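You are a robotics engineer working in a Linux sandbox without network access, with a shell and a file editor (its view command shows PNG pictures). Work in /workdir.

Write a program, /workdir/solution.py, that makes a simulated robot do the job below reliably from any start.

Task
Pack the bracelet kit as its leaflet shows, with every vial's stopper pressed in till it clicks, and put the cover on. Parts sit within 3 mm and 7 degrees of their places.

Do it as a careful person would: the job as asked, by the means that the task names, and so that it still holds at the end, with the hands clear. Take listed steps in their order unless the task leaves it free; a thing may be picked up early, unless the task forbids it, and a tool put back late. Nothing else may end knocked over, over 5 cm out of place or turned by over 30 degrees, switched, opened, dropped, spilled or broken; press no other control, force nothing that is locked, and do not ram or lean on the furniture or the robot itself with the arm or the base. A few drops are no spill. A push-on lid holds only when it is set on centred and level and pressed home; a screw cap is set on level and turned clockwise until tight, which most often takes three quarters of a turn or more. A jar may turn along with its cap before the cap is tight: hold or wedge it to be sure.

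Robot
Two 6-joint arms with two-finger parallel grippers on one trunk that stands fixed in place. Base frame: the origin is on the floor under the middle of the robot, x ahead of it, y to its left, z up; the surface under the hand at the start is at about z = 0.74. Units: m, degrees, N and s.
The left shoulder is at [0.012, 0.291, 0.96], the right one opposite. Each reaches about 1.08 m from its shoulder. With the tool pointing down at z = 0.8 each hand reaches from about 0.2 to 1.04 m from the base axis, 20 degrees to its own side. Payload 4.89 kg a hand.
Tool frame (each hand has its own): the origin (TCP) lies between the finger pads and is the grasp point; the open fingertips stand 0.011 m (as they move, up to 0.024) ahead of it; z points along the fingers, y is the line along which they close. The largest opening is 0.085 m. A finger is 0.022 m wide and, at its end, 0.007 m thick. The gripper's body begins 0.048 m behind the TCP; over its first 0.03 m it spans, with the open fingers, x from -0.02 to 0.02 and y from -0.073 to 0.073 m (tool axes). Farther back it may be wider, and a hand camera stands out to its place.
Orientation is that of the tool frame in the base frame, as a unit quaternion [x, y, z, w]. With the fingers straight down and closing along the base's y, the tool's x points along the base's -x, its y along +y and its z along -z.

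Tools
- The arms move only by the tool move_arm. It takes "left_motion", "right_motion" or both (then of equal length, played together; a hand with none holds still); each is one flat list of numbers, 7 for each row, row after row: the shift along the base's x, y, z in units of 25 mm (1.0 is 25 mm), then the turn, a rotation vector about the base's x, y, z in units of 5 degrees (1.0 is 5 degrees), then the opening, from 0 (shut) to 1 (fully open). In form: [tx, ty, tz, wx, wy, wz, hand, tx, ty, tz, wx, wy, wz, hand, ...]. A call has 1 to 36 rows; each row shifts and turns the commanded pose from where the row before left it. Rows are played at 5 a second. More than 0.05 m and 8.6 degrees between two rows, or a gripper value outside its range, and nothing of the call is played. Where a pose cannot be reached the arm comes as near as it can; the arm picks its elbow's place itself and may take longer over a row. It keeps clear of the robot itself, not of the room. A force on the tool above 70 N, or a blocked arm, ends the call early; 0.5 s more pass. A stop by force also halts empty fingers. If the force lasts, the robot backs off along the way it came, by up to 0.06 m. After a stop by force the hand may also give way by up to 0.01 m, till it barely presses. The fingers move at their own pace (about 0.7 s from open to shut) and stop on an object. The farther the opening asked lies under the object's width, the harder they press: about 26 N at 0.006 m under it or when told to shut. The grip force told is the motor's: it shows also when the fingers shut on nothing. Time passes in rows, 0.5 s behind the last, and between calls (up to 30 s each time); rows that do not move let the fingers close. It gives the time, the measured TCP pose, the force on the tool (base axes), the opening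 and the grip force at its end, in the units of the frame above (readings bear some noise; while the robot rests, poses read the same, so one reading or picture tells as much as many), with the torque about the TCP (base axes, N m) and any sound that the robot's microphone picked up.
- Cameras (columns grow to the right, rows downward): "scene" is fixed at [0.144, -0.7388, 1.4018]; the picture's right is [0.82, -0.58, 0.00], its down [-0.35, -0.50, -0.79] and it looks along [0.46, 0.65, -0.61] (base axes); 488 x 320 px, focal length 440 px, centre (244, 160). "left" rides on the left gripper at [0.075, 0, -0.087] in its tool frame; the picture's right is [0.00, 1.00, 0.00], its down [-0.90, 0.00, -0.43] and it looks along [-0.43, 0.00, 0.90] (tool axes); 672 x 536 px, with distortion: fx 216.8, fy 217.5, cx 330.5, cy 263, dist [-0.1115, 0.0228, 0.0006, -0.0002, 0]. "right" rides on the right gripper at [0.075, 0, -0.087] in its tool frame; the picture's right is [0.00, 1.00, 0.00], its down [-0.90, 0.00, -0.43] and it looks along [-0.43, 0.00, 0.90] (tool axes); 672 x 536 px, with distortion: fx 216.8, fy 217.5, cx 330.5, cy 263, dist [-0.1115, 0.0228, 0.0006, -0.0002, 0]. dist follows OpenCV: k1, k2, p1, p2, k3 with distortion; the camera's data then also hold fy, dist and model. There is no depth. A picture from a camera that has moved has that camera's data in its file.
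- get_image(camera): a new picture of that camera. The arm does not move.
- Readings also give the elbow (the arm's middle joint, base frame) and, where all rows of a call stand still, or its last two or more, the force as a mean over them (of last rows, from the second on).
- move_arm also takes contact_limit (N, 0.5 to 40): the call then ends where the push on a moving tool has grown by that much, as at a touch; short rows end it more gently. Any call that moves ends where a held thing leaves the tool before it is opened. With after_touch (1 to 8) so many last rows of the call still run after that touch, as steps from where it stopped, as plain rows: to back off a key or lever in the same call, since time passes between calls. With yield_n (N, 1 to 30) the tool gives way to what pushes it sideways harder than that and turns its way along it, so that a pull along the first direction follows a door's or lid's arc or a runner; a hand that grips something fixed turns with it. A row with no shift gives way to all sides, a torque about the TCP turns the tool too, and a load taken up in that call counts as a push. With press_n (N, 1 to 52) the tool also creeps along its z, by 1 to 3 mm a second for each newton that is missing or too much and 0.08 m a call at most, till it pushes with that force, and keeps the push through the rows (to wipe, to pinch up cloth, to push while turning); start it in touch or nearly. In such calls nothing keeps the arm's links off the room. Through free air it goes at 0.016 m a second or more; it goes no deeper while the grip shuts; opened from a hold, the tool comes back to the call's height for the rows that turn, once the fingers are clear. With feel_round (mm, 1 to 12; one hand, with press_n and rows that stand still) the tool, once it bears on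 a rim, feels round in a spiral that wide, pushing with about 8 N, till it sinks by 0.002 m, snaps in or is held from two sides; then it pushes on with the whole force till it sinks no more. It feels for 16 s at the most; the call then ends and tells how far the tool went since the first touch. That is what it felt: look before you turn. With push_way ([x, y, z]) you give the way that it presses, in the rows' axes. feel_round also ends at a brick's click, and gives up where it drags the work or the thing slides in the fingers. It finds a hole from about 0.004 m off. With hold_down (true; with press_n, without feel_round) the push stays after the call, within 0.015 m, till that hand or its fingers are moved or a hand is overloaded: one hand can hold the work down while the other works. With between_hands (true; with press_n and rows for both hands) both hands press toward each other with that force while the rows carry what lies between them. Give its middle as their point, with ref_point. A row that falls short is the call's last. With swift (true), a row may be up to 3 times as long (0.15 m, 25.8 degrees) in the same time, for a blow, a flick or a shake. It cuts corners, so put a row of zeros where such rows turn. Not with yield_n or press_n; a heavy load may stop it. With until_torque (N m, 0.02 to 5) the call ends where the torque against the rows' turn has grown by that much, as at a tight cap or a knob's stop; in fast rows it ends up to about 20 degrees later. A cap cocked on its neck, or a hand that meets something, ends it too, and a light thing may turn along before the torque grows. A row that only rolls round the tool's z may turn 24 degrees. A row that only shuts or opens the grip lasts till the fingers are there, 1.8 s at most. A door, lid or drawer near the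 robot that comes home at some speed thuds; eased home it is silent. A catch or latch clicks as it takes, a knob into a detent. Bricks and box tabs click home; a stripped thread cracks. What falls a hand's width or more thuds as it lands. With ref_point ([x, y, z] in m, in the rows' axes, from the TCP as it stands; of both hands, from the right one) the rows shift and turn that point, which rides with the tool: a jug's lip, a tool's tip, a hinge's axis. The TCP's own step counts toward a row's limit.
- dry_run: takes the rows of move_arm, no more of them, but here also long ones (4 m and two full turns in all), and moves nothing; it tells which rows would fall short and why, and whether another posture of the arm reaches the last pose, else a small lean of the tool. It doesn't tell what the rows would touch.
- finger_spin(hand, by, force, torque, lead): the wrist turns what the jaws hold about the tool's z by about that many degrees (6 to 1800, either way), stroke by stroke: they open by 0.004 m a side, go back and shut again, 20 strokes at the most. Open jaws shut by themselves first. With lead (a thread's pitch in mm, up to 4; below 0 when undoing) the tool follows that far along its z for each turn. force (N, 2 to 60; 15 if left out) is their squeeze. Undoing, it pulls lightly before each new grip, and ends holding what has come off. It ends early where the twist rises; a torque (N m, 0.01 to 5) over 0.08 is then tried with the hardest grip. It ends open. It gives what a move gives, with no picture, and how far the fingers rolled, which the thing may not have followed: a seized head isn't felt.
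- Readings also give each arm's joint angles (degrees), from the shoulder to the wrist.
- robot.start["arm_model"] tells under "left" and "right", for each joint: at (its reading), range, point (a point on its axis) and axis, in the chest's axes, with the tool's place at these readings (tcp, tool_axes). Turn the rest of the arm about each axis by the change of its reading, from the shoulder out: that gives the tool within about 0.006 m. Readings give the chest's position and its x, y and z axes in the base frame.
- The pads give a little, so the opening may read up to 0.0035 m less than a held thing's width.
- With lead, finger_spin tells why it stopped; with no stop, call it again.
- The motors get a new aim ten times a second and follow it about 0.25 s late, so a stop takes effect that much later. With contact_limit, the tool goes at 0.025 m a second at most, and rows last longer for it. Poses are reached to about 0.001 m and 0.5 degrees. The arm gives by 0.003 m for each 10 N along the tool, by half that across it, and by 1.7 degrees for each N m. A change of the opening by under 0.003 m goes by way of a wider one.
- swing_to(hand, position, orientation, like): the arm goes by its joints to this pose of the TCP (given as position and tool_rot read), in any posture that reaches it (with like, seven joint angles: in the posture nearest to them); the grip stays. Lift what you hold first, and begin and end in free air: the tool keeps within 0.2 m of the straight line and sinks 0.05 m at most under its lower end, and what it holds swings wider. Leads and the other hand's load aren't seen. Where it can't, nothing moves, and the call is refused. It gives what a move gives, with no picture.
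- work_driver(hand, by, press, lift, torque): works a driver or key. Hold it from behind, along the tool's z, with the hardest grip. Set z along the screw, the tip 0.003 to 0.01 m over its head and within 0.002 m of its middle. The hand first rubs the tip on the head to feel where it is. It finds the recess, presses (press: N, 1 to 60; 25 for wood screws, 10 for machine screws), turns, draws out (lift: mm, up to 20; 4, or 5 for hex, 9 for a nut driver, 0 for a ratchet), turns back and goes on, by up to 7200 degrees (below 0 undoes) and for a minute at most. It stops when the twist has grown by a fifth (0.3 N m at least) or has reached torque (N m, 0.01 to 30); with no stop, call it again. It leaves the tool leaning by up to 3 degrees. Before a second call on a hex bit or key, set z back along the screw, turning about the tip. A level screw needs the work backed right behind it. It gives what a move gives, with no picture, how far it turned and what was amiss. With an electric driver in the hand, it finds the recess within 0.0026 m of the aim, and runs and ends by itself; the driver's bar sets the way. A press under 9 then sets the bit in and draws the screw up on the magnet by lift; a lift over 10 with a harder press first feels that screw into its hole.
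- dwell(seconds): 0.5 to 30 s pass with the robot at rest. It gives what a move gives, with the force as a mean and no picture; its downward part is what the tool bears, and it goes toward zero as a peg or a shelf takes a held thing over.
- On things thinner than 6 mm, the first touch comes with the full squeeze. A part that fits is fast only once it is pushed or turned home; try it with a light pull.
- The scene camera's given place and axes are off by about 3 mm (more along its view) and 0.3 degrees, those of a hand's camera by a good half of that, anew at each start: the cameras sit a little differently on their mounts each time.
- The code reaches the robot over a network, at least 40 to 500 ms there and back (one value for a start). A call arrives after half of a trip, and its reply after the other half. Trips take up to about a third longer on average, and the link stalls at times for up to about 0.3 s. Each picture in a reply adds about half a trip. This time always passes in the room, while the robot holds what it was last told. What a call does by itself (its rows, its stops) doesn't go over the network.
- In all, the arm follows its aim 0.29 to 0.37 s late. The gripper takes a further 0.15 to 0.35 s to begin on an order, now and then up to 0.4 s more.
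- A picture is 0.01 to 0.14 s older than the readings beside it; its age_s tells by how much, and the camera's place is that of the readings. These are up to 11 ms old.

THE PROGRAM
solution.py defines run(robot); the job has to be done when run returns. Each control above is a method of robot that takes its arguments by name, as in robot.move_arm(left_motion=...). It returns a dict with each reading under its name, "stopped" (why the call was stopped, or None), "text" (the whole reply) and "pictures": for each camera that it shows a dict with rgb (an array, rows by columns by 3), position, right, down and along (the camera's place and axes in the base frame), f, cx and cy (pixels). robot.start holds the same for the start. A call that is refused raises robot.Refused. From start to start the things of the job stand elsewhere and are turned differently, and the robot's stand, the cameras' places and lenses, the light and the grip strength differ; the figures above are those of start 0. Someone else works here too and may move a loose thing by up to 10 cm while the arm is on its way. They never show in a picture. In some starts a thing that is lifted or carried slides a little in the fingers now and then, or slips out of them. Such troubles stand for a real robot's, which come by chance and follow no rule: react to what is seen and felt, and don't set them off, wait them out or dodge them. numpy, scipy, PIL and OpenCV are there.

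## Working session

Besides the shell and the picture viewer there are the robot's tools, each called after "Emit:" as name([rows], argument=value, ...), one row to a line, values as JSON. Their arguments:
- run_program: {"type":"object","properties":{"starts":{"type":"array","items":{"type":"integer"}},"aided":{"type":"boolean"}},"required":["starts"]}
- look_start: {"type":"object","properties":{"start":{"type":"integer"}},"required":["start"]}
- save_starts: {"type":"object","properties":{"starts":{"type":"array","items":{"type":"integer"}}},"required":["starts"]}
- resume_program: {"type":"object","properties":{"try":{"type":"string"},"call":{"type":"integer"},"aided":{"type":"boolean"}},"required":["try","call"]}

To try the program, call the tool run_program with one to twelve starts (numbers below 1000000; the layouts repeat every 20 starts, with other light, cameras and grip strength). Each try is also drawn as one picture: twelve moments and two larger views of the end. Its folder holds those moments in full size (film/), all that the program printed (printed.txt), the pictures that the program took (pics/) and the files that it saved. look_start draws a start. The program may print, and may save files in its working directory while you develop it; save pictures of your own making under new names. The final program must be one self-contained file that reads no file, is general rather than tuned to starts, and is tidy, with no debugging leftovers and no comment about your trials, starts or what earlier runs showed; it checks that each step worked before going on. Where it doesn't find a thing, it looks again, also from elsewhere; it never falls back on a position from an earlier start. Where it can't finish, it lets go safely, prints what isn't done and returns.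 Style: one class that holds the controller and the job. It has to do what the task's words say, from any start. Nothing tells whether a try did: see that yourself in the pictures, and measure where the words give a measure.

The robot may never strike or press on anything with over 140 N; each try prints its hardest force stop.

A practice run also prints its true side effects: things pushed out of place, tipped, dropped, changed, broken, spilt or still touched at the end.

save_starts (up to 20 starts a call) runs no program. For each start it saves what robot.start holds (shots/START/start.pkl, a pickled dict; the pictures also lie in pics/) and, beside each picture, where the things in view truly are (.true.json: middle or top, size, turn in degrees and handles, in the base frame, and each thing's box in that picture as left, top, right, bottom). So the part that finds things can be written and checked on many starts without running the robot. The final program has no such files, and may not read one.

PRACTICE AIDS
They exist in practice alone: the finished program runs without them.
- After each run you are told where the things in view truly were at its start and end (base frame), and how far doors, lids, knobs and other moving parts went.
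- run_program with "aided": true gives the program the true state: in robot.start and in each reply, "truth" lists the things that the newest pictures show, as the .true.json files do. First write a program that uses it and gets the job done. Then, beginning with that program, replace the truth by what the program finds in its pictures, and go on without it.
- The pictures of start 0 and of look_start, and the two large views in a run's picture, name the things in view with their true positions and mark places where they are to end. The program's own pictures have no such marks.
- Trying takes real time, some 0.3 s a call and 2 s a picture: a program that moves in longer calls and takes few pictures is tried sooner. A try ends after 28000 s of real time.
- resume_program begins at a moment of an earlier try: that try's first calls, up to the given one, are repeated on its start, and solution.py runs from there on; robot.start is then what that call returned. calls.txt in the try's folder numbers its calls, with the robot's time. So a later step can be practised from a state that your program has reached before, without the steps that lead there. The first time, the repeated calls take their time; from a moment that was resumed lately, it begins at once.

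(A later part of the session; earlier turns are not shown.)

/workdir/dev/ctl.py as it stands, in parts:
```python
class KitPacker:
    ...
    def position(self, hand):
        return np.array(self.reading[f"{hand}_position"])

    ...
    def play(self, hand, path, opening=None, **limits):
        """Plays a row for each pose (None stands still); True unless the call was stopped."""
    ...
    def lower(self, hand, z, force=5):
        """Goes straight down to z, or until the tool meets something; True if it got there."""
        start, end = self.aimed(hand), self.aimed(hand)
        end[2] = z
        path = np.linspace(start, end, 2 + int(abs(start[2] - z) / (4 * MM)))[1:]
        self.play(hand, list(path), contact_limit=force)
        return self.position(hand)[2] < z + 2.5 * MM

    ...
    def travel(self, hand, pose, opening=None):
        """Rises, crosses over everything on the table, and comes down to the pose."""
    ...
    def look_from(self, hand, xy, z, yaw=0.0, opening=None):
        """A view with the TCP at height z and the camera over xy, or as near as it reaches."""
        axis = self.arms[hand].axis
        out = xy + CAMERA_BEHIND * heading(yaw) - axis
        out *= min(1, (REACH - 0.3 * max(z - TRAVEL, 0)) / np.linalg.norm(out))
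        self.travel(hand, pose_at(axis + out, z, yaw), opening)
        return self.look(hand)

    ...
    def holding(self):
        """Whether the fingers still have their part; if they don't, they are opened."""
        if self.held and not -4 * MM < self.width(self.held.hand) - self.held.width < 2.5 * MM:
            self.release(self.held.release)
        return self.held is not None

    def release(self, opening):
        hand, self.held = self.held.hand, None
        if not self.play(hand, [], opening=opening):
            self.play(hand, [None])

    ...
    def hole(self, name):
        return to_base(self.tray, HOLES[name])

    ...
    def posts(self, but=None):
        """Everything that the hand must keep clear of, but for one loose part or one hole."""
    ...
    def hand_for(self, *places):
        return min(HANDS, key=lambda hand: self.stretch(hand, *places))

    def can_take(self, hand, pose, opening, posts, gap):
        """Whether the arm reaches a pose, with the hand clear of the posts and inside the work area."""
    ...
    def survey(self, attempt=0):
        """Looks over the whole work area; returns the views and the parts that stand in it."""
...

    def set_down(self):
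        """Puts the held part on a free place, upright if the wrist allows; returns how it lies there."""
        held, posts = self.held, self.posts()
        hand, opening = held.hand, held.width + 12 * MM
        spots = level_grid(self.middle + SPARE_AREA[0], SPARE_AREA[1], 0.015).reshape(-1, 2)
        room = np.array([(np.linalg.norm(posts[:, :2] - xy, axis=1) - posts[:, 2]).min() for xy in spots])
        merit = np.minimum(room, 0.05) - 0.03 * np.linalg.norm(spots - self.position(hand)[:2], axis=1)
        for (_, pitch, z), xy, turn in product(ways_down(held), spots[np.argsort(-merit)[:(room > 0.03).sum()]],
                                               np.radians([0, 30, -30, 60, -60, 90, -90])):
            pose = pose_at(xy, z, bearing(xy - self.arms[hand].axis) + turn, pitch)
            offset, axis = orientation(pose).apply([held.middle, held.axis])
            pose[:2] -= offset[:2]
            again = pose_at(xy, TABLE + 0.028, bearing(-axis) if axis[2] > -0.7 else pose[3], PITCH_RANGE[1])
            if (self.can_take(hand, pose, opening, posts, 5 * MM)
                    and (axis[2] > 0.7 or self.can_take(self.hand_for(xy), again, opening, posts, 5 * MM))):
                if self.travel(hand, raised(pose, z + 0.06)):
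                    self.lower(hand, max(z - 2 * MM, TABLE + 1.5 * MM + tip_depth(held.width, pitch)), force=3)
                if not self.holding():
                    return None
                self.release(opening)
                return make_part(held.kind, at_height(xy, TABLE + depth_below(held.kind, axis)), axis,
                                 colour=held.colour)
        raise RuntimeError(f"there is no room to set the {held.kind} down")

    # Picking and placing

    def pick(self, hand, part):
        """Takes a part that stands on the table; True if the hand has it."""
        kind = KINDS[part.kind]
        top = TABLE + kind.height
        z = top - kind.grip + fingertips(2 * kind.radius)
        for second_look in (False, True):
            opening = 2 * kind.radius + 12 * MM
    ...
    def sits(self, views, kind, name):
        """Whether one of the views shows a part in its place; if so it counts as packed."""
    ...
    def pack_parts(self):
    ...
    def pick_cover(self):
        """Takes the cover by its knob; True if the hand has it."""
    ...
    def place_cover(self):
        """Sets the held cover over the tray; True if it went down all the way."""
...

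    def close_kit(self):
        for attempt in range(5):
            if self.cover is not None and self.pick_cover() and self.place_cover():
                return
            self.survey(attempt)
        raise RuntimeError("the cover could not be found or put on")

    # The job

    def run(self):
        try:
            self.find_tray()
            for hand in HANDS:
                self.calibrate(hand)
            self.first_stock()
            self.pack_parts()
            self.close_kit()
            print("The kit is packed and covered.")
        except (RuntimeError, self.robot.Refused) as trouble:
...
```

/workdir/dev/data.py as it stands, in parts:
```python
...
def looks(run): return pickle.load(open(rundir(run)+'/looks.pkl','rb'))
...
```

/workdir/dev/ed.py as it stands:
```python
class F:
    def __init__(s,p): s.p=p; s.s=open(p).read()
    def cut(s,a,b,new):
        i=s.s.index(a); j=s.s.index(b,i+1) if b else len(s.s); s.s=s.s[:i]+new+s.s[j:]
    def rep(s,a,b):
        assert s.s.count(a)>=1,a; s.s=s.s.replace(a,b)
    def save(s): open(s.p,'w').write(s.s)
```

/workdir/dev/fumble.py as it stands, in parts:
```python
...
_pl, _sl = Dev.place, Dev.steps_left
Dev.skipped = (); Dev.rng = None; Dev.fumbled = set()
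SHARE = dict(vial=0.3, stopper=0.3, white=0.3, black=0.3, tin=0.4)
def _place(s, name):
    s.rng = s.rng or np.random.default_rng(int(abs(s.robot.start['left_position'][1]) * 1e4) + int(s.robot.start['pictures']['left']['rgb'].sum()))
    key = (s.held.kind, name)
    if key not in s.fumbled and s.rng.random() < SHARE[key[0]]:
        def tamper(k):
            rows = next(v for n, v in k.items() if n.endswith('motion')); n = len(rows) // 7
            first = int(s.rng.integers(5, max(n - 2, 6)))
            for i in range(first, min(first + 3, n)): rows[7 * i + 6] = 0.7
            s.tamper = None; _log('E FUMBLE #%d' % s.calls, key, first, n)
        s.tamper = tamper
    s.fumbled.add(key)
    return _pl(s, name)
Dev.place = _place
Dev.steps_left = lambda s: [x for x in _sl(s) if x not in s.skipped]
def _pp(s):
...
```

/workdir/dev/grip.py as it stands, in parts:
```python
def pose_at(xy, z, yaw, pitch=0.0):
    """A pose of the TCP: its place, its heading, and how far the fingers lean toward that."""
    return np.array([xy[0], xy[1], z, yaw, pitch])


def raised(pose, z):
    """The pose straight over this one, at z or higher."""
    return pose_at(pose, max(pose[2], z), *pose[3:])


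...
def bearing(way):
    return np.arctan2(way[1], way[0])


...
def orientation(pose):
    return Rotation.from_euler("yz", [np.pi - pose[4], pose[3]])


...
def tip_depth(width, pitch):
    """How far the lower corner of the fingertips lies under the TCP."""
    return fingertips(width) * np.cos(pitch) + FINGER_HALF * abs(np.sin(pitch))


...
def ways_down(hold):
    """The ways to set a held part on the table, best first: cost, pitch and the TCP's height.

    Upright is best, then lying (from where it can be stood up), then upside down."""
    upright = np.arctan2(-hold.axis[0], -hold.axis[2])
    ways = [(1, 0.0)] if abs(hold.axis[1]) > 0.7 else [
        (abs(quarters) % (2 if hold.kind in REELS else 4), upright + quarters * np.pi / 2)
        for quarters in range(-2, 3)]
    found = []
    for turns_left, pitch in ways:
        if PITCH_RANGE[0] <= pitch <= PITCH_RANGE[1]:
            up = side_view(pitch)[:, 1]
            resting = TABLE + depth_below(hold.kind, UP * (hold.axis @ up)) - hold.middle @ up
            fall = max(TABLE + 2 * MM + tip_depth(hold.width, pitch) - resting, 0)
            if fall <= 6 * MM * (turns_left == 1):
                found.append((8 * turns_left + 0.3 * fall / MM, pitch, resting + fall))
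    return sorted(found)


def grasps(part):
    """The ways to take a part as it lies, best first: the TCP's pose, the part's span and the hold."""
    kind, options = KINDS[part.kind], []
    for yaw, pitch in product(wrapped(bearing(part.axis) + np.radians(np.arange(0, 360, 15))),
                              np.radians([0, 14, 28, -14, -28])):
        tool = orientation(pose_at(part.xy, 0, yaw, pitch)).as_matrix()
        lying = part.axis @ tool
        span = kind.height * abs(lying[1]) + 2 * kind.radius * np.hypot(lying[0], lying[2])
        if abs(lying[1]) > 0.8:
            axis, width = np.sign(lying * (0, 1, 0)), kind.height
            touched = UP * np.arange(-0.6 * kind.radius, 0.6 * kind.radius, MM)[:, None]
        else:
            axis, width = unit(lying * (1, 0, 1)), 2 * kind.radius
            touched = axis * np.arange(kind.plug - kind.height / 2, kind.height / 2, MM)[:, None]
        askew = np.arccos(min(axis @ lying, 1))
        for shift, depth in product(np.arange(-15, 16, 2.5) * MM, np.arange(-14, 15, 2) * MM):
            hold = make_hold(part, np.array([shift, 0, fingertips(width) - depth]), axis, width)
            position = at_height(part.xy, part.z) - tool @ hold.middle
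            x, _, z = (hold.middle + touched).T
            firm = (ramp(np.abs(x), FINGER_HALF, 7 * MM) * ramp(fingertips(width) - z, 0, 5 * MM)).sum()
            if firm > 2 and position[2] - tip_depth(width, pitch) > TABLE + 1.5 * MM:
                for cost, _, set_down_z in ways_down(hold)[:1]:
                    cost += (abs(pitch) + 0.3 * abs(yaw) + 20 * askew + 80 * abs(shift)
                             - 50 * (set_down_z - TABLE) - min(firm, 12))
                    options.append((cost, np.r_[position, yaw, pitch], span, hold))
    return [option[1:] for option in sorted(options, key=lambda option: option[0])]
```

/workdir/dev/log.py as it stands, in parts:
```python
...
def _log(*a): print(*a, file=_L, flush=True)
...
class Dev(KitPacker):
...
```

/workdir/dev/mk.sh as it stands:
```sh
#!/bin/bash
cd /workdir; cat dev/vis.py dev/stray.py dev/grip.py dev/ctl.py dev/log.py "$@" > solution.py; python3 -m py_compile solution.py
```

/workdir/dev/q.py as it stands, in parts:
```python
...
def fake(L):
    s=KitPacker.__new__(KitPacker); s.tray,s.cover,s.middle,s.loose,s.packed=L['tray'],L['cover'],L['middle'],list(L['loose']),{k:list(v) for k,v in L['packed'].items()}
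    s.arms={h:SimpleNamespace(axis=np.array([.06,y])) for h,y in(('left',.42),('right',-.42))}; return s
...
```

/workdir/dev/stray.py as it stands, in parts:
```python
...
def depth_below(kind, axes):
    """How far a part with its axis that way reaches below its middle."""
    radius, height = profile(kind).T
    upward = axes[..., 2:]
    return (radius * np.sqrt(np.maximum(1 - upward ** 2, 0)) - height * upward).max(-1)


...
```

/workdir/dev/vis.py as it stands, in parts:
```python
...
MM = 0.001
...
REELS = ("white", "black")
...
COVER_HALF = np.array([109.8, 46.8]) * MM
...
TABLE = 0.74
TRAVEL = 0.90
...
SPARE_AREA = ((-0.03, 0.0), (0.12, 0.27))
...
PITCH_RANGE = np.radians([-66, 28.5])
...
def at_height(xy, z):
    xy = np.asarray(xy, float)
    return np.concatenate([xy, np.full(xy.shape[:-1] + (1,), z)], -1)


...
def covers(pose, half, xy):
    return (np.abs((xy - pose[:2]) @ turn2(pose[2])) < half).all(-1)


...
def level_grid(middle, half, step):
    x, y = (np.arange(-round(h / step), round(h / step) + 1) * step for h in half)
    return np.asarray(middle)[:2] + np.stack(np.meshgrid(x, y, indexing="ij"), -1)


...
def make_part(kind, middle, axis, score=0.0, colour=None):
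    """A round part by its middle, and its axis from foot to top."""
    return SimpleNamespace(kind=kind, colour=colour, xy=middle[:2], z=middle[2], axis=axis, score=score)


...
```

```bash
cd /workdir; cat > dev/ev.sh <<'EOF'
#!/bin/bash
for r in "$@"; do echo "== $r"; grep '^E ' /workdir/runs/$r/log.txt | cut -c3- | sed -E 's/vial stopper/st/g; s/stopper/st/g; s/ bead//g; s/ elastic//g; s/array//g; s/ +/ /g; s/\. / /g; s/tilt /t/g; s/inspect/I/; s/set_down #[0-9]+ <[ a-z]+/D /; s/ s0.00>//; s/took #[0-9]+/T/; s/find_strays/FS/; s/[<>(),]//g; s/\.\]/]/g' | cut -c1-${W:-170} | awk '/^(T|D) /{printf " | %s",$0; next} {printf "\n%s",$0}'; echo; done
EOF
W=140 dev/ev.sh 018_start47 | head -75
```

```text
== 018_start47

survey #35 19 new [] ODD 
DROPPED st ['[506 10 763]' 55]
I #59  st 507 9 763.7 t56/21 s0.30 TRUE st [506 10 763] t55 | T [-159. 0] 'w' 0.0215 | D 525 200 748.5 t0/78
I #79  st 526 199 747.9 t0/0 s0.46 TRUE st [525 200 748] t0
DROPPED st ['[511 48 763]' 53]
I #104  st 510 48 759.9 t0/0 s0.39 TRUE st [511 48 763] t53 | T [ 0. -0] 'w' 0.0228 | D 555 140 748.5 t0/-155
I #123  st 556 141 750.4 t59/154 s0.38 TRUE st [555 142 751] t65 | T [-26. -0] 'w' 0.022 | D 510 230 748.5 t0/136
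I #142  st 512 229 748.2 t0/-0 s0.43 TRUE st [511 230 748] t0
DROPPED st ['[538 -18 768]' 0]
I #168  st 537 -19 769.3 t0/0 s0.42 TRUE st [538 -18 768] t0 | T [-0. 0] 'w' 0.0215 | D 405 -70 748.5 t0/-29
I #187  st 406 -70 748.7 t0/0 s0.55 TRUE st [406 -69 748] t0
DROPPED st ['[342 52 751]' 90]
I #213  st 342 51 750.7 t90/147 s0.23 TRUE st [342 52 751] t90 | T [57. -0] 'w' 0.0172 | D 390 -70 751.0 t90/94
I #232  st 389 -71 751.3 t88/95 s0.39 TRUE st [389 -70 751] t90 | T [ 5. -0] 'w' 0.0167 | D 390 -70 751.0 t90/167
I #251  st 390 -72 752.0 t91/168 s0.38 TRUE st [390 -71 751] t90 | T [-12. 28] 'w' 0.0217 | D 375 -295 748.5 t0/-81
I #271  st 375 -297 748.4 t0/0 s0.59 TRUE st [ 375 -296 748] t0
DROPPED tin ['[377 -2 748]' 180]
I #297  tin 376 -4 747.5 t180/0 s0.19 TRUE clasp tin [377 -2 748] t180 | T [-0. 28] 'w' 0.0286 | D 390 -70 748.5 t180/82
I #316  tin 391 -71 747.5 t180/0 s0.17 TRUE clasp tin [391 -70 748] t180 | T [-0. 28] 'w' 0.0288 | D 390 -70 748.5 t180/63
I #335  tin 390 -70 747.7 t180/-180 s0.17 TRUE clasp tin [390 -70 748] t180 | T [ 0. 28] 'w' 0.0285 | D 390 -70 748.5 t180/82
I #354  tin 390 -71 747.5 t180/0 s0.17 TRUE clasp tin [390 -70 748] t180 | T [-0. 28] 'w' 0.0286 | D 390 -70 748.5 t180/82
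I #373  tin 390 -70 747.5 t180/-0 s0.17 TRUE clasp tin [390 -69 748] t180 | T [-0. 28] 'w' 0.0292 | D 390 -70 748.5 t180/35
I #392  tin 390 -72 747.5 t180/180 s0.17 TRUE clasp tin [390 -70 748] t180 | T [ 0. 28] 'w' 0.0289 | D 390 -70 748.5 t180/82
FAIL #399 stand_up  tin 376 -1 749.3 t0/0
survey #417 18 new [' st 332 -18 748.5 t0/0 s0.76'] ODD {'clasp tin [391 -70 748] 180'}
I #429  st 332 -18 747.8 t0/0 s0.50 TRUE clasp tin [391 -70 748] t180
FS tin  tin 393 -70 750.8 t167/8 s0.25 tin 273 -235 755.9 t90/66 s0.05 tin 273 -257 754.7 t94/65 s0.04 tin 379 -281 756.5 t79/-102 s0.03
I #441  tin 390 -71 747.5 t180/180 s0.18 TRUE clasp tin [391 -70 748] t180 | T [ 0. 28] 'w' 0.029 | D 390 -70 748.5 t180/82
I #460  tin 391 -70 747.5 t180/0 s0.17 TRUE clasp tin [390 -69 748] t180 | T [ 0. 28] 'w' 0.0291 | D 390 -70 748.5 t180/82
I #479  tin 390 -73 747.5 t180/0 s0.19 TRUE clasp tin [390 -71 748] t180 | T [ 0. 28] 'w' 0.0291 | D 390 -70 748.5 t180/35
I #498  tin 391 -71 747.5 t180/0 s0.16 TRUE clasp tin [390 -70 748] t180 | T [ 0. 28] 'w' 0.029 | D 390 -70 748.5 t180/63
I #517  tin 389 -71 747.6 t180/0 s0.17 TRUE clasp tin [390 -70 748] t180 | T [ 0. 28] 'w' 0.0287 | D 390 -70 748.5 t180/63
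I #536  tin 390 -70 747.5 t180/-180 s0.17 TRUE clasp tin [390 -69 748] t180 | T [-0. 28] 'w' 0.0287 | D 390 -70 748.5 t180/63
FAIL #543 stand_up  tin 393 -70 750.8 t167/8 s0.25
I #555  tin 263 -237 755.5 t77/-1 s0.05 TRUE st [ 375 -296 748] t0
FAIL #555 stand_up  tin 273 -235 755.9 t90/66 s0.05
I #567  tin 253 -268 754.7 t85/-1 s0.07 TRUE st [ 375 -296 748] t0
FAIL #567 stand_up  tin 273 -257 754.7 t94/65 s0.04
DROPPED white ['[ 437 -195 756]' 90]
I #592  white 437 -196 756.1 t90/170 s0.39 TRUE white reel [ 437 -195 756] t90 | T [80. -0] 'w' 0.03 | D 420 -175 756.0 t90/154
I #611  white 426 -164 756.5 t90/-26 s0.32 TRUE white reel [ 426 -162 756] t90 | T [-26. 28] 'w' 0.0316 | D 495 -205 756.0 t90/116
I #631  white 496 -207 756.5 t90/116 s0.38 TRUE white reel [ 496 -205 756] t90 | T [-64. 28] 'w' 0.032 | D 495 -205 755.0 t0/-10
I #652  white 495 -206 755.2 t0/180 s0.56 TRUE white reel [ 495 -205 755] t180
DROPPED st ['[ 424 -116 751]' 90]
I #677  st 424 -117 751.5 t92/174 s0.35 TRUE st [ 424 -116 751] t90 | T [84. -0] 'w' 0.0167 | D 420 -175 751.0 t90/124
I #696  st 422 -175 751.5 t92/124 s0.36 TRUE st [ 422 -173 751] t90 | T [-56. 28] 'w' 0.022 | D 375 -295 748.5 t0/147
I #717  st 375 -296 748.4 t0/0 s0.57 TRUE st [ 375 -295 748] t0
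DROPPED st ['[508 11 762]' 44]
I #743  st 509 10 759.9 t0/0 s0.31 TRUE st [508 11 762] t44 | T [0. 0] 'w' 0.0234 | D 435 110 748.5 t0/9
I #762  st 429 100 750.1 t87/-98 s0.36 TRUE st [428 100 751] t90 | T [-8. 0] 'w' 0.0169 | D 435 110 751.0 t90/-130
I #781  st 436 109 750.9 t92/-129 s0.33 TRUE st [435 110 751] t90 | T [51. 28] 'w' 0.022 | D 390 185 748.5 t0/-79
I #801  st 396 202 751.2 t84/73 s0.31 TRUE st [395 202 751] t90 | T [73. 0] 'w' 0.0216 | D 390 185 751.0 t90/25
I #820  st 391 183 751.7 t87/25 s0.25 TRUE st [390 184 751] t90 | T [25. -0] 'w' 0.0217 | D 390 185 751.0 t90/25
I #839  st 391 182 752.1 t87/24 s0.25 TRUE st [391 182 751] t90 | T [24. 0] 'w' 0.0218 | D 390 185 751.0 t90/25
FAIL #846 stand_up  st 507 11 761.3 t0/0
survey #864 18 new [' st 390 185 748.5 t0/0 s0.52'] ODD {'white reel [ 495 -205 755] 180' 'st [389 186 751] 90' 'clasp tin [390 -70 748] 180
I #876  st 390 185 751.6 t86/25 s0.26 TRUE st [389 186 751] t90 | T [25. 0] 'w' 0.022 | D 390 185 751.0 t90/25
I #895  st 389 186 751.1 t85/24 s0.26 TRUE st [389 186 751] t90 | T [24. -0] 'w' 0.0214 | D 390 185 751.0 t90/25
I #914  st 390 183 751.3 t87/23 s0.25 TRUE st [389 184 751] t90 | T [23. 0] 'w' 0.0216 | D 390 185 751.0 t90/25
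I #933  st 391 180 751.8 t87/24 s0.24 TRUE st [390 180 751] t90 | T [24. 0] 'w' 0.022 | D 390 185 751.0 t90/25
I #952  st 393 179 751.3 t85/24 s0.23 TRUE st [392 179 751] t90 | T [24. 0] 'w' 0.0221 | D 390 185 751.0 t90/25
I #971  st 392 180 752.0 t81/23 s0.24 TRUE st [391 180 751] t90 | T [23. -0] 'w' 0.0217 | D 390 185 751.0 t90/25
FAIL #978 stand_up  st 390 185 748.5 t0/0 s0.52
FS st  st 390 186 751.4 t89/26 s0.32 st 393 -71 749.5 t0/0 s0.16 st 272 -31 753.3 t143/111 s0.09 st 268 -256 751.5 t68/-121 s0.05
I #990  st 382 185 750.6 t68/33 s0.27 TRUE st [381 186 750] t65 | T [-147. 14] 'w' 0.0215 | D 390 185 748.5 t0/-92
I #1010  st 391 184 748.2 t0/0 s0.41 TRUE st [390 184 748] t0
FS tin  tin 391 -71 747.5 t180/-180 s0.24 tin 270 -33 755.8 t98/-102 s0.07 tin 274 -138 756.0 t93/-131 s0.04 tin 698 157 758.1 t55/6 s0.03
I #1022  tin 390 -71 747.5 t180/0 s0.17 TRUE clasp tin [390 -70 748] t180 | T [ 0. 28] 'w' 0.0287 | D 390 -70 748.5 t180/35
I #1041  tin 390 -72 747.5 t180/0 s0.17 TRUE clasp tin [390 -71 748] t180 | T [-0. 28] 'w' 0.0286 | D 390 -70 748.5 t180/63
I #1060  tin 390 -72 747.5 t180/0 s0.16 TRUE clasp tin [390 -70 748] t180 | T [ 0. 28] 'w' 0.0295 | D 390 -70 748.5 t180/82
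I #1079  tin 390 -71 747.5 t180/0 s0.17 TRUE clasp tin [390 -70 748] t180 | T [-0. 28] 'w' 0.0288 | D 390 -70 748.5 t180/82
I #1098  tin 390 -70 747.5 t180/0 s0.17 TRUE clasp tin [391 -70 748] t180 | T [-0. 28] 'w' 0.0292 | D 390 -70 748.5 t180/63
I #1117  tin 389 -71 748.0 t178/36 s0.17 TRUE clasp tin [389 -70 748] t180 | T [36. 28] 'w' 0.0297 | D 390 -70 748.5 t180/59
```

```bash
cd /workdir && W=120 dev/ev.sh 018_start22 | sed -E 's/TRUE (clasp )?//; s/^I #//; s/ .w. / /' | awk '{k=$2 $6 $NF; gsub(/\/.*/,"",k); if($0 ~ /^[0-9]/ && k==last){n++; next} if(n)print "   (+" n " alike)"; n=0; last=k; print}' | grep -v "^FAIL.*stand_up" | head -64 | cut -c1-135
```

```text
== 018_start22

survey #35 19 new [] ODD 
DROPPED st ['[520 47 751]' 90]
61  st 520 46 750.9 t91/167 s0.31 st [520 47 751] t90 | T [77. -0] 0.0174 | D 478 132 751.0 t90/55
81  st 479 131 751.3 t85/55 s0.26 st [479 131 751] t90 | T [55. 0] 0.0217 | D 478 132 751.0 t90/25
100  st 477 132 751.4 t88/26 s0.29 st [477 132 751] t90 | T [-64. -0] 0.0171 | D 478 132 751.0 t90/55
120  st 478 131 750.7 t89/57 s0.31 st [478 132 751] t90 | T [-33. 0] 0.0169 | D 478 132 751.0 t90/55
139  st 479 131 750.9 t87/55 s0.32 st [479 132 751] t90 | T [-35. -0] 0.0165 | D 478 132 751.0 t90/55
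158  st 477 132 751.5 t88/55 s0.31 st [477 132 751] t90 | T [-125. 28] 0.0213 | D 493 298 748.5 t0/78
survey #184 19 new [' st 493 295 748.5 t0/0 s0.68'] ODD 
196  st 493 295 748.2 t0/-0 s0.42 st [493 296 748] t0
DROPPED st ['[529 138 748]' 180]
221  st 529 138 747.9 t180/-180 s0.34 st [529 138 748] t180 | T [60. 0] 0.0222 | D 478 132 748.5 t180/-15
   (+1 alike)
259  st 477 132 748.8 t173/-13 s0.31 st [478 133 748] t180 | T [-13. 0] 0.0215 | D 478 132 748.5 t180/-37
278  st 478 132 747.9 t180/0 s0.29 None | T [ 0. -0] 0.022 | D 478 132 748.5 t180/36
   (+2 alike)
survey #341 18 new [] ODD {'st [477 132 748] 180'}
FS st  st 476 132 748.0 t180/0 s0.30 st 641 -58 813.3 t107/64 s0.03 st 372 322 752.5 t57/83 s0.02 st 926 -356 749.8 t68/
353  st 477 131 748.0 t180/0 s0.33 st [477 132 748] t180 | T [ 0. -0] 0.0219 | D 478 132 748.5 t180/-2
372  st 478 131 748.1 t177/26 s0.30 st [478 131 748] t180 | T [26. -0] 0.0216 | D 478 132 748.5 t180/-33
391  st 478 130 748.5 t180/-180 s0.29 None | T [-0. 0] 0.022 | D 478 132 748.5 t180/-2
   (+1 alike)
429  st 476 132 748.1 t177/42 s0.31 None | T [42. -0] 0.0218 | D 478 132 748.5 t180/-36
448  st 478 132 748.3 t176/39 s0.29 st [478 133 748] t180 | T [39. 0] 0.0222 | D 478 132 748.5 t180/-34
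DROPPED st ['[478 131 748]' 180 '[538 56 751]' 90]
480  st 478 131 748.2 t180/-180 s0.27 st [478 131 748] t180 | T [-0. -0] 0.0215 | D 478 132 748.5 t180/-2
499  st 479 131 748.8 t173/-13 s0.29 st [479 132 748] t180 | T [-13. 0] 0.0218 | D 478 132 748.5 t180/-30
518  st 477 132 748.1 t180/0 s0.27 st [478 132 748] t180 | T [ 0. -0] 0.0222 | D 478 132 748.5 t180/-2
   (+3 alike)
survey #600 17 new [] ODD {'st [476 132 748] 180' 'st [538 56 751] 90'}
FS st  st 476 132 748.0 t180/0 s0.32 st 537 55 750.1 t87/-103 s0.30 st 641 -58 812.6 t104/59 s0.03 st 921 -358 750.3 t68
612  st 476 132 748.5 t180/0 s0.31 st [476 132 748] t180 | T [ 0. -0] 0.0216 | D 478 132 748.5 t180/36
   (+4 alike)
707  st 476 133 748.5 t175/-12 s0.29 st [477 133 748] t180 | T [18. 0] 0.0216 | D 478 132 748.5 t180/-27
726  st 538 56 750.7 t89/-102 s0.36 st [538 56 751] t90 | T [-27. -0] 0.0173 | D 478 132 751.0 t90/-155
745  st 478 130 747.9 t180/0 s0.29 st [479 130 748] t180 | T [ 0. -0] 0.0217 | D 478 132 748.5 t180/36
   (+1 alike)
783  st 478 131 748.9 t172/13 s0.28 None | T [13. 0] 0.0218 | D 478 132 748.5 t180/-35
802  st 478 130 748.6 t180/0 s0.27 None | T [ 0. -0] 0.0215 | D 478 132 748.5 t180/-2
   (+1 alike)
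FS st  st 476 132 748.0 t180/0 s0.32 st 537 55 750.1 t87/-103 s0.30 st 641 -58 812.6 t104/59 s0.03 st 921 -358 750.3 t68
840  st 478 132 748.6 t174/-18 s0.30 st [479 132 748] t180 | T [-18. -0] 0.0219 | D 478 132 748.5 t180/-32
859  st 477 131 748.1 t180/180 s0.27 None | T [ 0. -0] 0.0215 | D 478 132 748.5 t180/-2
   (+2 alike)
916  st 478 130 748.3 t176/34 s0.30 None | T [34. -0] 0.0217 | D 478 132 748.5 t180/-37
935  st 478 131 749.2 t171/3 s0.27 None | T [-147. 28] 0.0213 | D 478 252 751.0 t90/68
955  st 549 37 748.4 t6/-119 s0.02 white reel [521 77 755] t0
DROPPED st ['[472 232 748]' 0 '[517 49 748]' 180 '[834 289 751]' 90]
983  st 471 232 747.9 t0/-180 s0.37 st [472 232 748] t0
DROPPED tin ['[631 175 748]' 180]
1008  tin 630 175 747.5 t180/180 s0.17 tin [631 175 748] t180 | T [90. 28] 0.0286 | D 493 298 755.0 t90/74
1028  tin 490 297 754.8 t84/74 s0.21 tin [490 297 755] t87 | T [-106. 28] 0.0296 | D 493 312 748.5 t0/28
1048  tin 493 312 747.5 t0/0 s0.23 tin [493 313 748] t0
DROPPED white ['[492 25 756]' 90]
1073  white 491 24 756.2 t90/-75 s0.25 white reel [492 25 756] t90 | T [16. -0] 0.0304 | D 478 103 756.0 t90/-157
   (+1 alike)
1111  white 477 102 754.7 t0/0 s0.38 white reel [477 103 755] t0
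DROPPED st ['[547 17 751]' 90 '[834 289 751]' 90]
1142  st 547 17 751.1 t91/-113 s0.36 st [547 17 751] t90 | T [-23. 0] 0.0172 | D 523 42 751.0 t90/-129
1161  st 526 39 750.8 t93/-130 s0.33 st [526 39 751] t90 | T [50. -0] 0.0217 | D 523 42 751.0 t90/171
1180  st 522 41 750.9 t92/170 s0.32 st [523 42 751] t90 | T [80. -0] 0.0173 | D 523 42 751.0 t90/51
1200  st 522 42 750.8 t89/50 s0.32 st [523 42 751] t90 | T [-130. 28] 0.0217 | D 478 -77 748.5 t0/-162
```

```bash
cd /workdir/dev; cat > q6.py <<'EOF'
from q import *
def state(run,call):
    L=[l for l in looks(run) if l['call']==call][0]; return fake(L),L['fit']
for run,call in (('018_start47',316),('018_start47',611),('018_start47',631)):
    S,p=state(run,call); hand=S.hand_for(p.xy); posts=S.posts(); t0=time.time(); G=grasps(p); t1=time.time()
    pose,span,hold=next(g for g in G if S.can_take(hand,g[0],g[1]+.012,posts,.003))
    print(p.kind,np.degrees(pose[3:]),hold.middle*1000,hold.axis,[(round(c,1),round(np.degrees(a)),round(z,4)) for c,a,z in ways_down(hold)],'%.1fs'%(t1-t0))
    hold.width-=.0014 if p.kind=='tin' else .0004; print([(round(c,1),round(np.degrees(a)),round(z,4)) for c,a,z in ways_down(hold)])
EOF
python3 q6.py
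```

```text
tin [ 0. 28.] [ 2.5    0.    21.428] [0.469 0.    0.883] [(8.0, -62, np.float64(0.7629)), (16.0, 28, np.float64(0.7686))] 0.6s
[(8.0, -62, np.float64(0.7629)), (16.0, 28, np.float64(0.7686))]
white [-26.204  28.   ] [ 0.     0.    19.306] [-0.883 -0.     0.469] [(0.0, -62, np.float64(0.7641)), (8.0, 28, np.float64(0.773))] 0.7s
[(0.0, -62, np.float64(0.7641)), (8.0, 28, np.float64(0.773))]
white [-63.795  28.   ] [ 0.     0.    19.306] [ 0.883  0.    -0.469] [(0.0, -62, np.float64(0.7641)), (8.0, 28, np.float64(0.773))] 0.7s
[(0.0, -62, np.float64(0.7641)), (8.0, 28, np.float64(0.773))]
```

```bash
cd /workdir/dev && python3 - <<'EOF'
from ed import F
f=F('grip.py')
f.rep("found.append((8 * turns_left + 0.3 * fall / MM, pitch, resting + fall))","found.append((30 * turns_left + fall / MM, pitch, resting + fall))")
f.rep("if firm > 2 and","if firm > 1 and")
f.save()
f=F('ctl.py')
f.cut("    def set_down","    # Picking and placing",'''    def free_place(self):
        """A pose in which the held part meets the table clear of things, and how it then lies."""
        held, posts, opening = self.held, self.posts(), self.held.width + 12 * MM
        spots = level_grid(self.middle + SPARE_AREA[0], SPARE_AREA[1], 0.015).reshape(-1, 2)
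        room = np.array([(np.linalg.norm(posts[:, :2] - xy, axis=1) - posts[:, 2]).min() for xy in spots])
        merit = np.minimum(room, 0.05) - 0.03 * np.linalg.norm(spots - self.position(held.hand)[:2], axis=1)
        spots = [spots[i] for i in np.argsort(-merit) if room[i] > 0.025]
        for (_, pitch, z), xy, turn in product(ways_down(held), spots, np.radians([0, 30, -30, 60, -60, 90, -90])):
            pose = pose_at(xy, z, bearing(xy - self.arms[held.hand].axis) + turn, pitch)
            offset, axis = orientation(pose).apply([held.middle, held.axis])
            pose[:2] -= offset[:2]
            axis *= -1 if held.kind in REELS and axis[2] < -0.7 else 1
            again = pose_at(xy, TABLE + 0.028, bearing(-axis) if axis[2] > -0.7 else pose[3], PITCH_RANGE[1])
            if (self.can_take(held.hand, pose, opening, posts, 5 * MM)
                    and (axis[2] > 0.7 or self.can_take(self.hand_for(xy), again, opening, posts, 5 * MM))):
                middle = at_height(xy, TABLE + depth_below(held.kind, axis))
                return pose, make_part(held.kind, middle, axis, colour=held.colour)
        raise RuntimeError(f"there is no room to set the {held.kind} down")

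    def set_down(self):
        """Puts the held part on a free place; returns how it lies there, or None if it was lost."""
        held, (pose, part) = self.held, self.free_place()
        if self.travel(held.hand, raised(pose, pose[2] + 0.06)):
            self.lower(held.hand, max(pose[2] - 2 * MM, TABLE + MM + tip_depth(held.width, pose[4])), force=3)
        if not self.holding():
            return None
        self.release(held.width + 8 * MM)
        self.play(held.hand, [None] * 8)  # The fingers fence the part in until it has stopped rolling.
        return part

''')
f.cut("    def close_kit","    # The job",'''    def close_kit(self):
        for attempt in range(5):
            if self.cover is not None and self.pick_cover() and self.place_cover():
                return
            self.survey(attempt)
            self.check_tin()
        raise RuntimeError("the cover could not be found or put on")

    def check_tin(self):
        """The tin only rests on its reel, so it is put right again if the cover has jolted it."""
        if self.cover is not None and not covers(self.cover, COVER_HALF + 0.02, self.hole("black")):
            hand = self.hand_for(self.hole("black"))
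            looks = (self.look_from(hand, xy, TRAVEL) for xy in (self.hole("black"), self.tray[:2]))
            self.packed["black"].pop()
            if not self.sits(looks, "tin", "black"):
                self.pack_parts()

''')
f.save()
f=F('fumble.py')
f.rep("SHARE = dict(vial=0.3, stopper=0.3, white=0.3, black=0.3, tin=0.4)","SHARE = dict(vial=0.1, stopper=0.2, white=0.2, black=0.2, tin=0.3, cover=0.5)")
f.cut("def _place","Dev.steps_left =",'''def _arm(s, name):
    s.rng = s.rng or np.random.default_rng(int(abs(s.robot.start['left_position'][1]) * 1e4) + int(s.robot.start['pictures']['left']['rgb'].sum()))
    key = (s.held.kind, name); skip = [int(s.rng.integers(1, 3)) if name == 'cover' else 0]
    if key not in s.fumbled and s.rng.random() < SHARE[key[0]]:
        def tamper(k):
            skip[0] -= 1
            if skip[0] >= 0: return
            rows = next(v for n, v in k.items() if n.endswith('motion')); n = len(rows) // 7
            first = int(s.rng.integers(5, max(n - 2, 6))) if name != 'cover' else int(s.rng.integers(0, min(n, 6)))
            for i in range(first, min(first + 3, n)): rows[7 * i + 6] = 0.7
            s.tamper = None; _log('E FUMBLE #%d' % s.calls, key, first, n)
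        s.tamper = tamper
    s.fumbled.add(key)
_pc = Dev.place_cover
Dev.place = lambda s, name: (_arm(s, name), _pl(s, name))[1]
Dev.place_cover = lambda s: (_arm(s, 'cover'), _pc(s))[1]
''')
f.save()
EOF
cd ..; dev/mk.sh dev/fumble.py
```

```text
(no output)
```

Emit:
run_program(starts=[8,11,13,15], aided=true)

```text
start 8: the program ran to its end; ended at 1963 s after 742 calls; force stops 0; side effects: none; picture: runs/019_start8/film.png
truly, at the start (base frame, m): kit tray middle [0.499, -0.042, 0.75], turned 74.0 degrees; red bead vial middle [0.466, -0.188, 0.763], turned -90.0 degrees; orange bead vial middle [0.61, 0.289, 0.763], turned 92.0 degrees; yellow bead vial middle [0.484, -0.268, 0.763], turned -144.0 degrees; green bead vial middle [0.375, 0.21, 0.763], turned -22.0 degrees; teal bead vial middle [0.697, 0.204, 0.763], turned -11.0 degrees; blue bead vial middle [0.666, -0.122, 0.763], turned 164.0 degrees; purple bead vial middle [0.446, 0.133, 0.763], turned 8.0 degrees; pink bead vial middle [0.388, -0.17, 0.763], turned 137.0 degrees; black elastic reel middle [0.365, 0.029, 0.755], turned 151.0 degrees; white elastic reel middle [0.679, 0.283, 0.755], turned -55.0 degrees; clasp tin middle [0.46, 0.277, 0.748], turned 99.0 degrees; kit cover middle [0.642, 0.033, 0.783], turned -90.0 degrees; vial stopper middle [0.552, 0.273, 0.748], turned -131.0 degrees; vial stopper middle [0.551, 0.156, 0.748], turned -122.0 degrees; vial stopper middle [0.433, 0.183, 0.748], turned 86.0 degrees
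truly, at the end (base frame, m): kit tray middle [0.503, -0.045, 0.75], turned 74.0 degrees; red bead vial middle [0.459, -0.12, 0.768], turned -92.0 degrees; orange bead vial middle [0.47, -0.084, 0.768], turned 130.0 degrees; green bead vial middle [0.49, -0.012, 0.768], turned 18.0 degrees; teal bead vial middle [0.5, -0.132, 0.768], turned -12.0 degrees; blue bead vial middle [0.51, -0.097, 0.768], turned -94.0 degrees; purple bead vial middle [0.521, -0.06, 0.768], turned -56.0 degrees; pink bead vial middle [0.531, -0.024, 0.768], turned 72.0 degrees; black elastic reel middle [0.502, 0.029, 0.76], turned 26.0 degrees; white elastic reel middle [0.543, 0.018, 0.76], turned -21.0 degrees; clasp tin middle [0.503, 0.03, 0.783], turned 129.0 degrees; kit cover middle [0.515, -0.04, 0.802], turned -106.0 degrees; vial stopper middle [0.48, -0.049, 0.793], turned -90.0 degrees; vial stopper middle [0.47, -0.084, 0.793], turned -62.0 degrees; vial stopper middle [0.49, -0.012, 0.793], turned 55.0 degrees; vial stopper middle [0.459, -0.12, 0.793], turned 26.0 degrees
Stopped: the cover would not go on. Not done: cover.

start 11: the program ran to its end; ended at 1813 s after 640 calls; force stops 0; side effects: vial bung1 on the floor; picture: runs/019_start11/film.png
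truly, at the start (base frame, m): kit tray middle [0.525, -0.035, 0.75], turned -89.0 degrees; red bead vial middle [0.388, -0.102, 0.763], turned 135.0 degrees; orange bead vial middle [0.416, 0.058, 0.763], turned -42.0 degrees; yellow bead vial middle [0.455, -0.379, 0.763], turned -79.0 degrees; green bead vial middle [0.492, 0.152, 0.763], turned 105.0 degrees; teal bead vial middle [0.542, 0.213, 0.763], turned -20.0 degrees; blue bead vial middle [0.426, -0.268, 0.763], turned -84.0 degrees; purple bead vial middle [0.569, 0.141, 0.763], turned 134.0 degrees; pink bead vial middle [0.671, -0.229, 0.763], turned 30.0 degrees; black elastic reel middle [0.619, -0.223, 0.755], turned 104.0 degrees; white elastic reel middle [0.688, 0.094, 0.755], turned 44.0 degrees; clasp tin middle [0.618, 0.167, 0.748], turned -8.0 degrees; kit cover middle [0.694, -0.063, 0.783], turned -86.0 degrees; vial stopper middle [0.429, 0.169, 0.748], turned 77.0 degrees; vial stopper middle [0.328, -0.123, 0.748], turned -164.0 degrees; vial stopper middle [0.421, -0.207, 0.748], turned 159.0 degrees
truly, at the end (base frame, m): kit tray middle [0.526, -0.036, 0.75], turned -89.0 degrees; red bead vial middle [0.544, 0.049, 0.768], turned 135.0 degrees; orange bead vial middle [0.546, 0.012, 0.768], turned -97.0 degrees; yellow bead vial middle [0.547, -0.026, 0.768], turned -24.0 degrees; green bead vial middle [0.547, -0.063, 0.768], turned 48.0 degrees; teal bead vial middle [0.503, 0.048, 0.768], turned -20.0 degrees; blue bead vial middle [0.503, 0.01, 0.768], turned -33.0 degrees; purple bead vial middle [0.505, -0.027, 0.768], turned -176.0 degrees; pink bead vial middle [0.505, -0.065, 0.768], turned 80.0 degrees; black elastic reel middle [0.549, -0.107, 0.76], turned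 63.0 degrees; white elastic reel middle [0.506, -0.107, 0.76], turned 20.0 degrees; clasp tin middle [0.549, -0.108, 0.783], turned -1.0 degrees; kit cover middle [0.526, -0.036, 0.787], turned -89.0 degrees; vial stopper middle [0.546, 0.012, 0.793], turned 23.0 degrees; vial stopper middle [0.547, -0.063, 0.793], turned -146.0 degrees; vial stopper middle [0.547, -0.026, 0.793], turned 155.0 degrees
The kit is packed and covered.

start 13: the program ran to its end; ended at 1146 s after 494 calls; force stops 0; side effects: none; picture: runs/019_start13/film.png
truly, at the start (base frame, m): kit tray middle [0.577, 0.142, 0.75], turned -91.0 degrees; red bead vial middle [0.678, -0.142, 0.763], turned 113.0 degrees; orange bead vial middle [0.544, 0.396, 0.763], turned -31.0 degrees; yellow bead vial middle [0.614, -0.063, 0.763], turned -64.0 degrees; green bead vial middle [0.414, 0.21, 0.763], turned 80.0 degrees; teal bead vial middle [0.526, 0.33, 0.763], turned 38.0 degrees; blue bead vial middle [0.46, 0.089, 0.763], turned 42.0 degrees; purple bead vial middle [0.747, 0.401, 0.763], turned 105.0 degrees; pink bead vial middle [0.429, -0.079, 0.763], turned -56.0 degrees; black elastic reel middle [0.552, -0.052, 0.755], turned -153.0 degrees; white elastic reel middle [0.421, 0.022, 0.755], turned 111.0 degrees; clasp tin middle [0.722, 0.352, 0.748], turned -165.0 degrees; kit cover middle [0.723, 0.124, 0.783], turned -83.0 degrees; vial stopper middle [0.653, 0.35, 0.748], turned -145.0 degrees; vial stopper middle [0.478, 0.188, 0.748], turned -135.0 degrees; vial stopper middle [0.446, 0.376, 0.748], turned 31.0 degrees
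truly, at the end (base frame, m): kit tray middle [0.578, 0.142, 0.75], turned -92.0 degrees; kit cover middle [0.578, 0.142, 0.787], turned -92.0 degrees; dark stopper stand middle [0.6, -0.458, 0.766], turned -90.0 degrees; round blue stone middle [0.575, 0.532, 0.746], turned -90.0 degrees; round red stone middle [0.575, 0.588, 0.746], turned -90.0 degrees; oval teal stone middle [0.64, 0.532, 0.746], turned -20.0 degrees; stopper knob middle [0.497, -0.311, 0.757], turned 90.0 degrees; square orange stone middle [0.64, 0.588, 0.746], turned -125.0 degrees; stopper knob middle [0.552, -0.311, 0.757], turned 90.0 degrees; bottle stopper middle [0.715, -0.458, 0.807], turned -90.0 degrees; bottle stopper middle [0.715, -0.406, 0.807], turned -90.0 degrees; pale stock block middle [0.715, -0.458, 0.766], turned -90.0 degrees; gold disc bead middle [0.497, -0.255, 0.754], turned -90.0 degrees; oval purple stone middle [0.705, 0.588, 0.746], turned -50.0 degrees; bead board middle [0.58, -0.283, 0.747], turned -90.0 degrees; white ball bead middle [0.552, -0.255, 0.756], turned -90.0 degrees
The kit is packed and covered.

start 15: the program ran to its end; ended at 2167 s after 771 calls; force stops 0; side effects: none; picture: runs/019_start15/film.png
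truly, at the start (base frame, m): kit tray middle [0.637, 0.09, 0.75], turned -92.0 degrees; red bead vial middle [0.709, -0.151, 0.763], turned -2.0 degrees; orange bead vial middle [0.518, 0.248, 0.763], turned -93.0 degrees; yellow bead vial middle [0.751, -0.072, 0.763], turned -104.0 degrees; green bead vial middle [0.467, 0.173, 0.763], turned -113.0 degrees; teal bead vial middle [0.491, 0.349, 0.763], turned -157.0 degrees; blue bead vial middle [0.506, -0.022, 0.763], turned -147.0 degrees; purple bead vial middle [0.776, 0.243, 0.763], turned 164.0 degrees; pink bead vial middle [0.527, 0.06, 0.763], turned 88.0 degrees; black elastic reel middle [0.752, -0.202, 0.755], turned -15.0 degrees; white elastic reel middle [0.525, 0.139, 0.755], turned -151.0 degrees; clasp tin middle [0.663, 0.289, 0.748], turned -33.0 degrees; kit cover middle [0.776, 0.084, 0.783], turned -89.0 degrees; vial stopper middle [0.708, 0.375, 0.748], turned 161.0 degrees; vial stopper middle [0.712, 0.279, 0.748], turned -170.0 degrees; vial stopper middle [0.565, 0.324, 0.748], turned 114.0 degrees
truly, at the end (base frame, m): kit tray middle [0.642, 0.087, 0.75], turned -92.0 degrees; green bead vial middle [0.466, 0.172, 0.763], turned -112.0 degrees; teal bead vial middle [0.536, 0.255, 0.763], turned -120.0 degrees; kit cover middle [0.643, 0.086, 0.787], turned -92.0 degrees; vial stopper middle [0.639, 0.329, 0.748], turned 167.0 degrees; vial stopper middle [0.643, 0.307, 0.751], turned -143.0 degrees; stopper knob middle [0.547, -0.361, 0.757], turned 90.0 degrees; dark stopper stand middle [0.65, -0.508, 0.766], turned -90.0 degrees; round red stone middle [0.625, 0.538, 0.746], turned -90.0 degrees; round blue stone middle [0.625, 0.482, 0.746], turned -90.0 degrees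; stopper knob middle [0.602, -0.361, 0.757], turned 90.0 degrees; gold disc bead middle [0.547, -0.305, 0.754], turned -90.0 degrees; square orange stone middle [0.69, 0.538, 0.746], turned -125.0 degrees; oval teal stone middle [0.69, 0.482, 0.746], turned -20.0 degrees; white ball bead middle [0.602, -0.305, 0.756], turned -90.0 degrees; bead board middle [0.63, -0.333, 0.747], turned -90.0 degrees
The kit is packed and covered.
```

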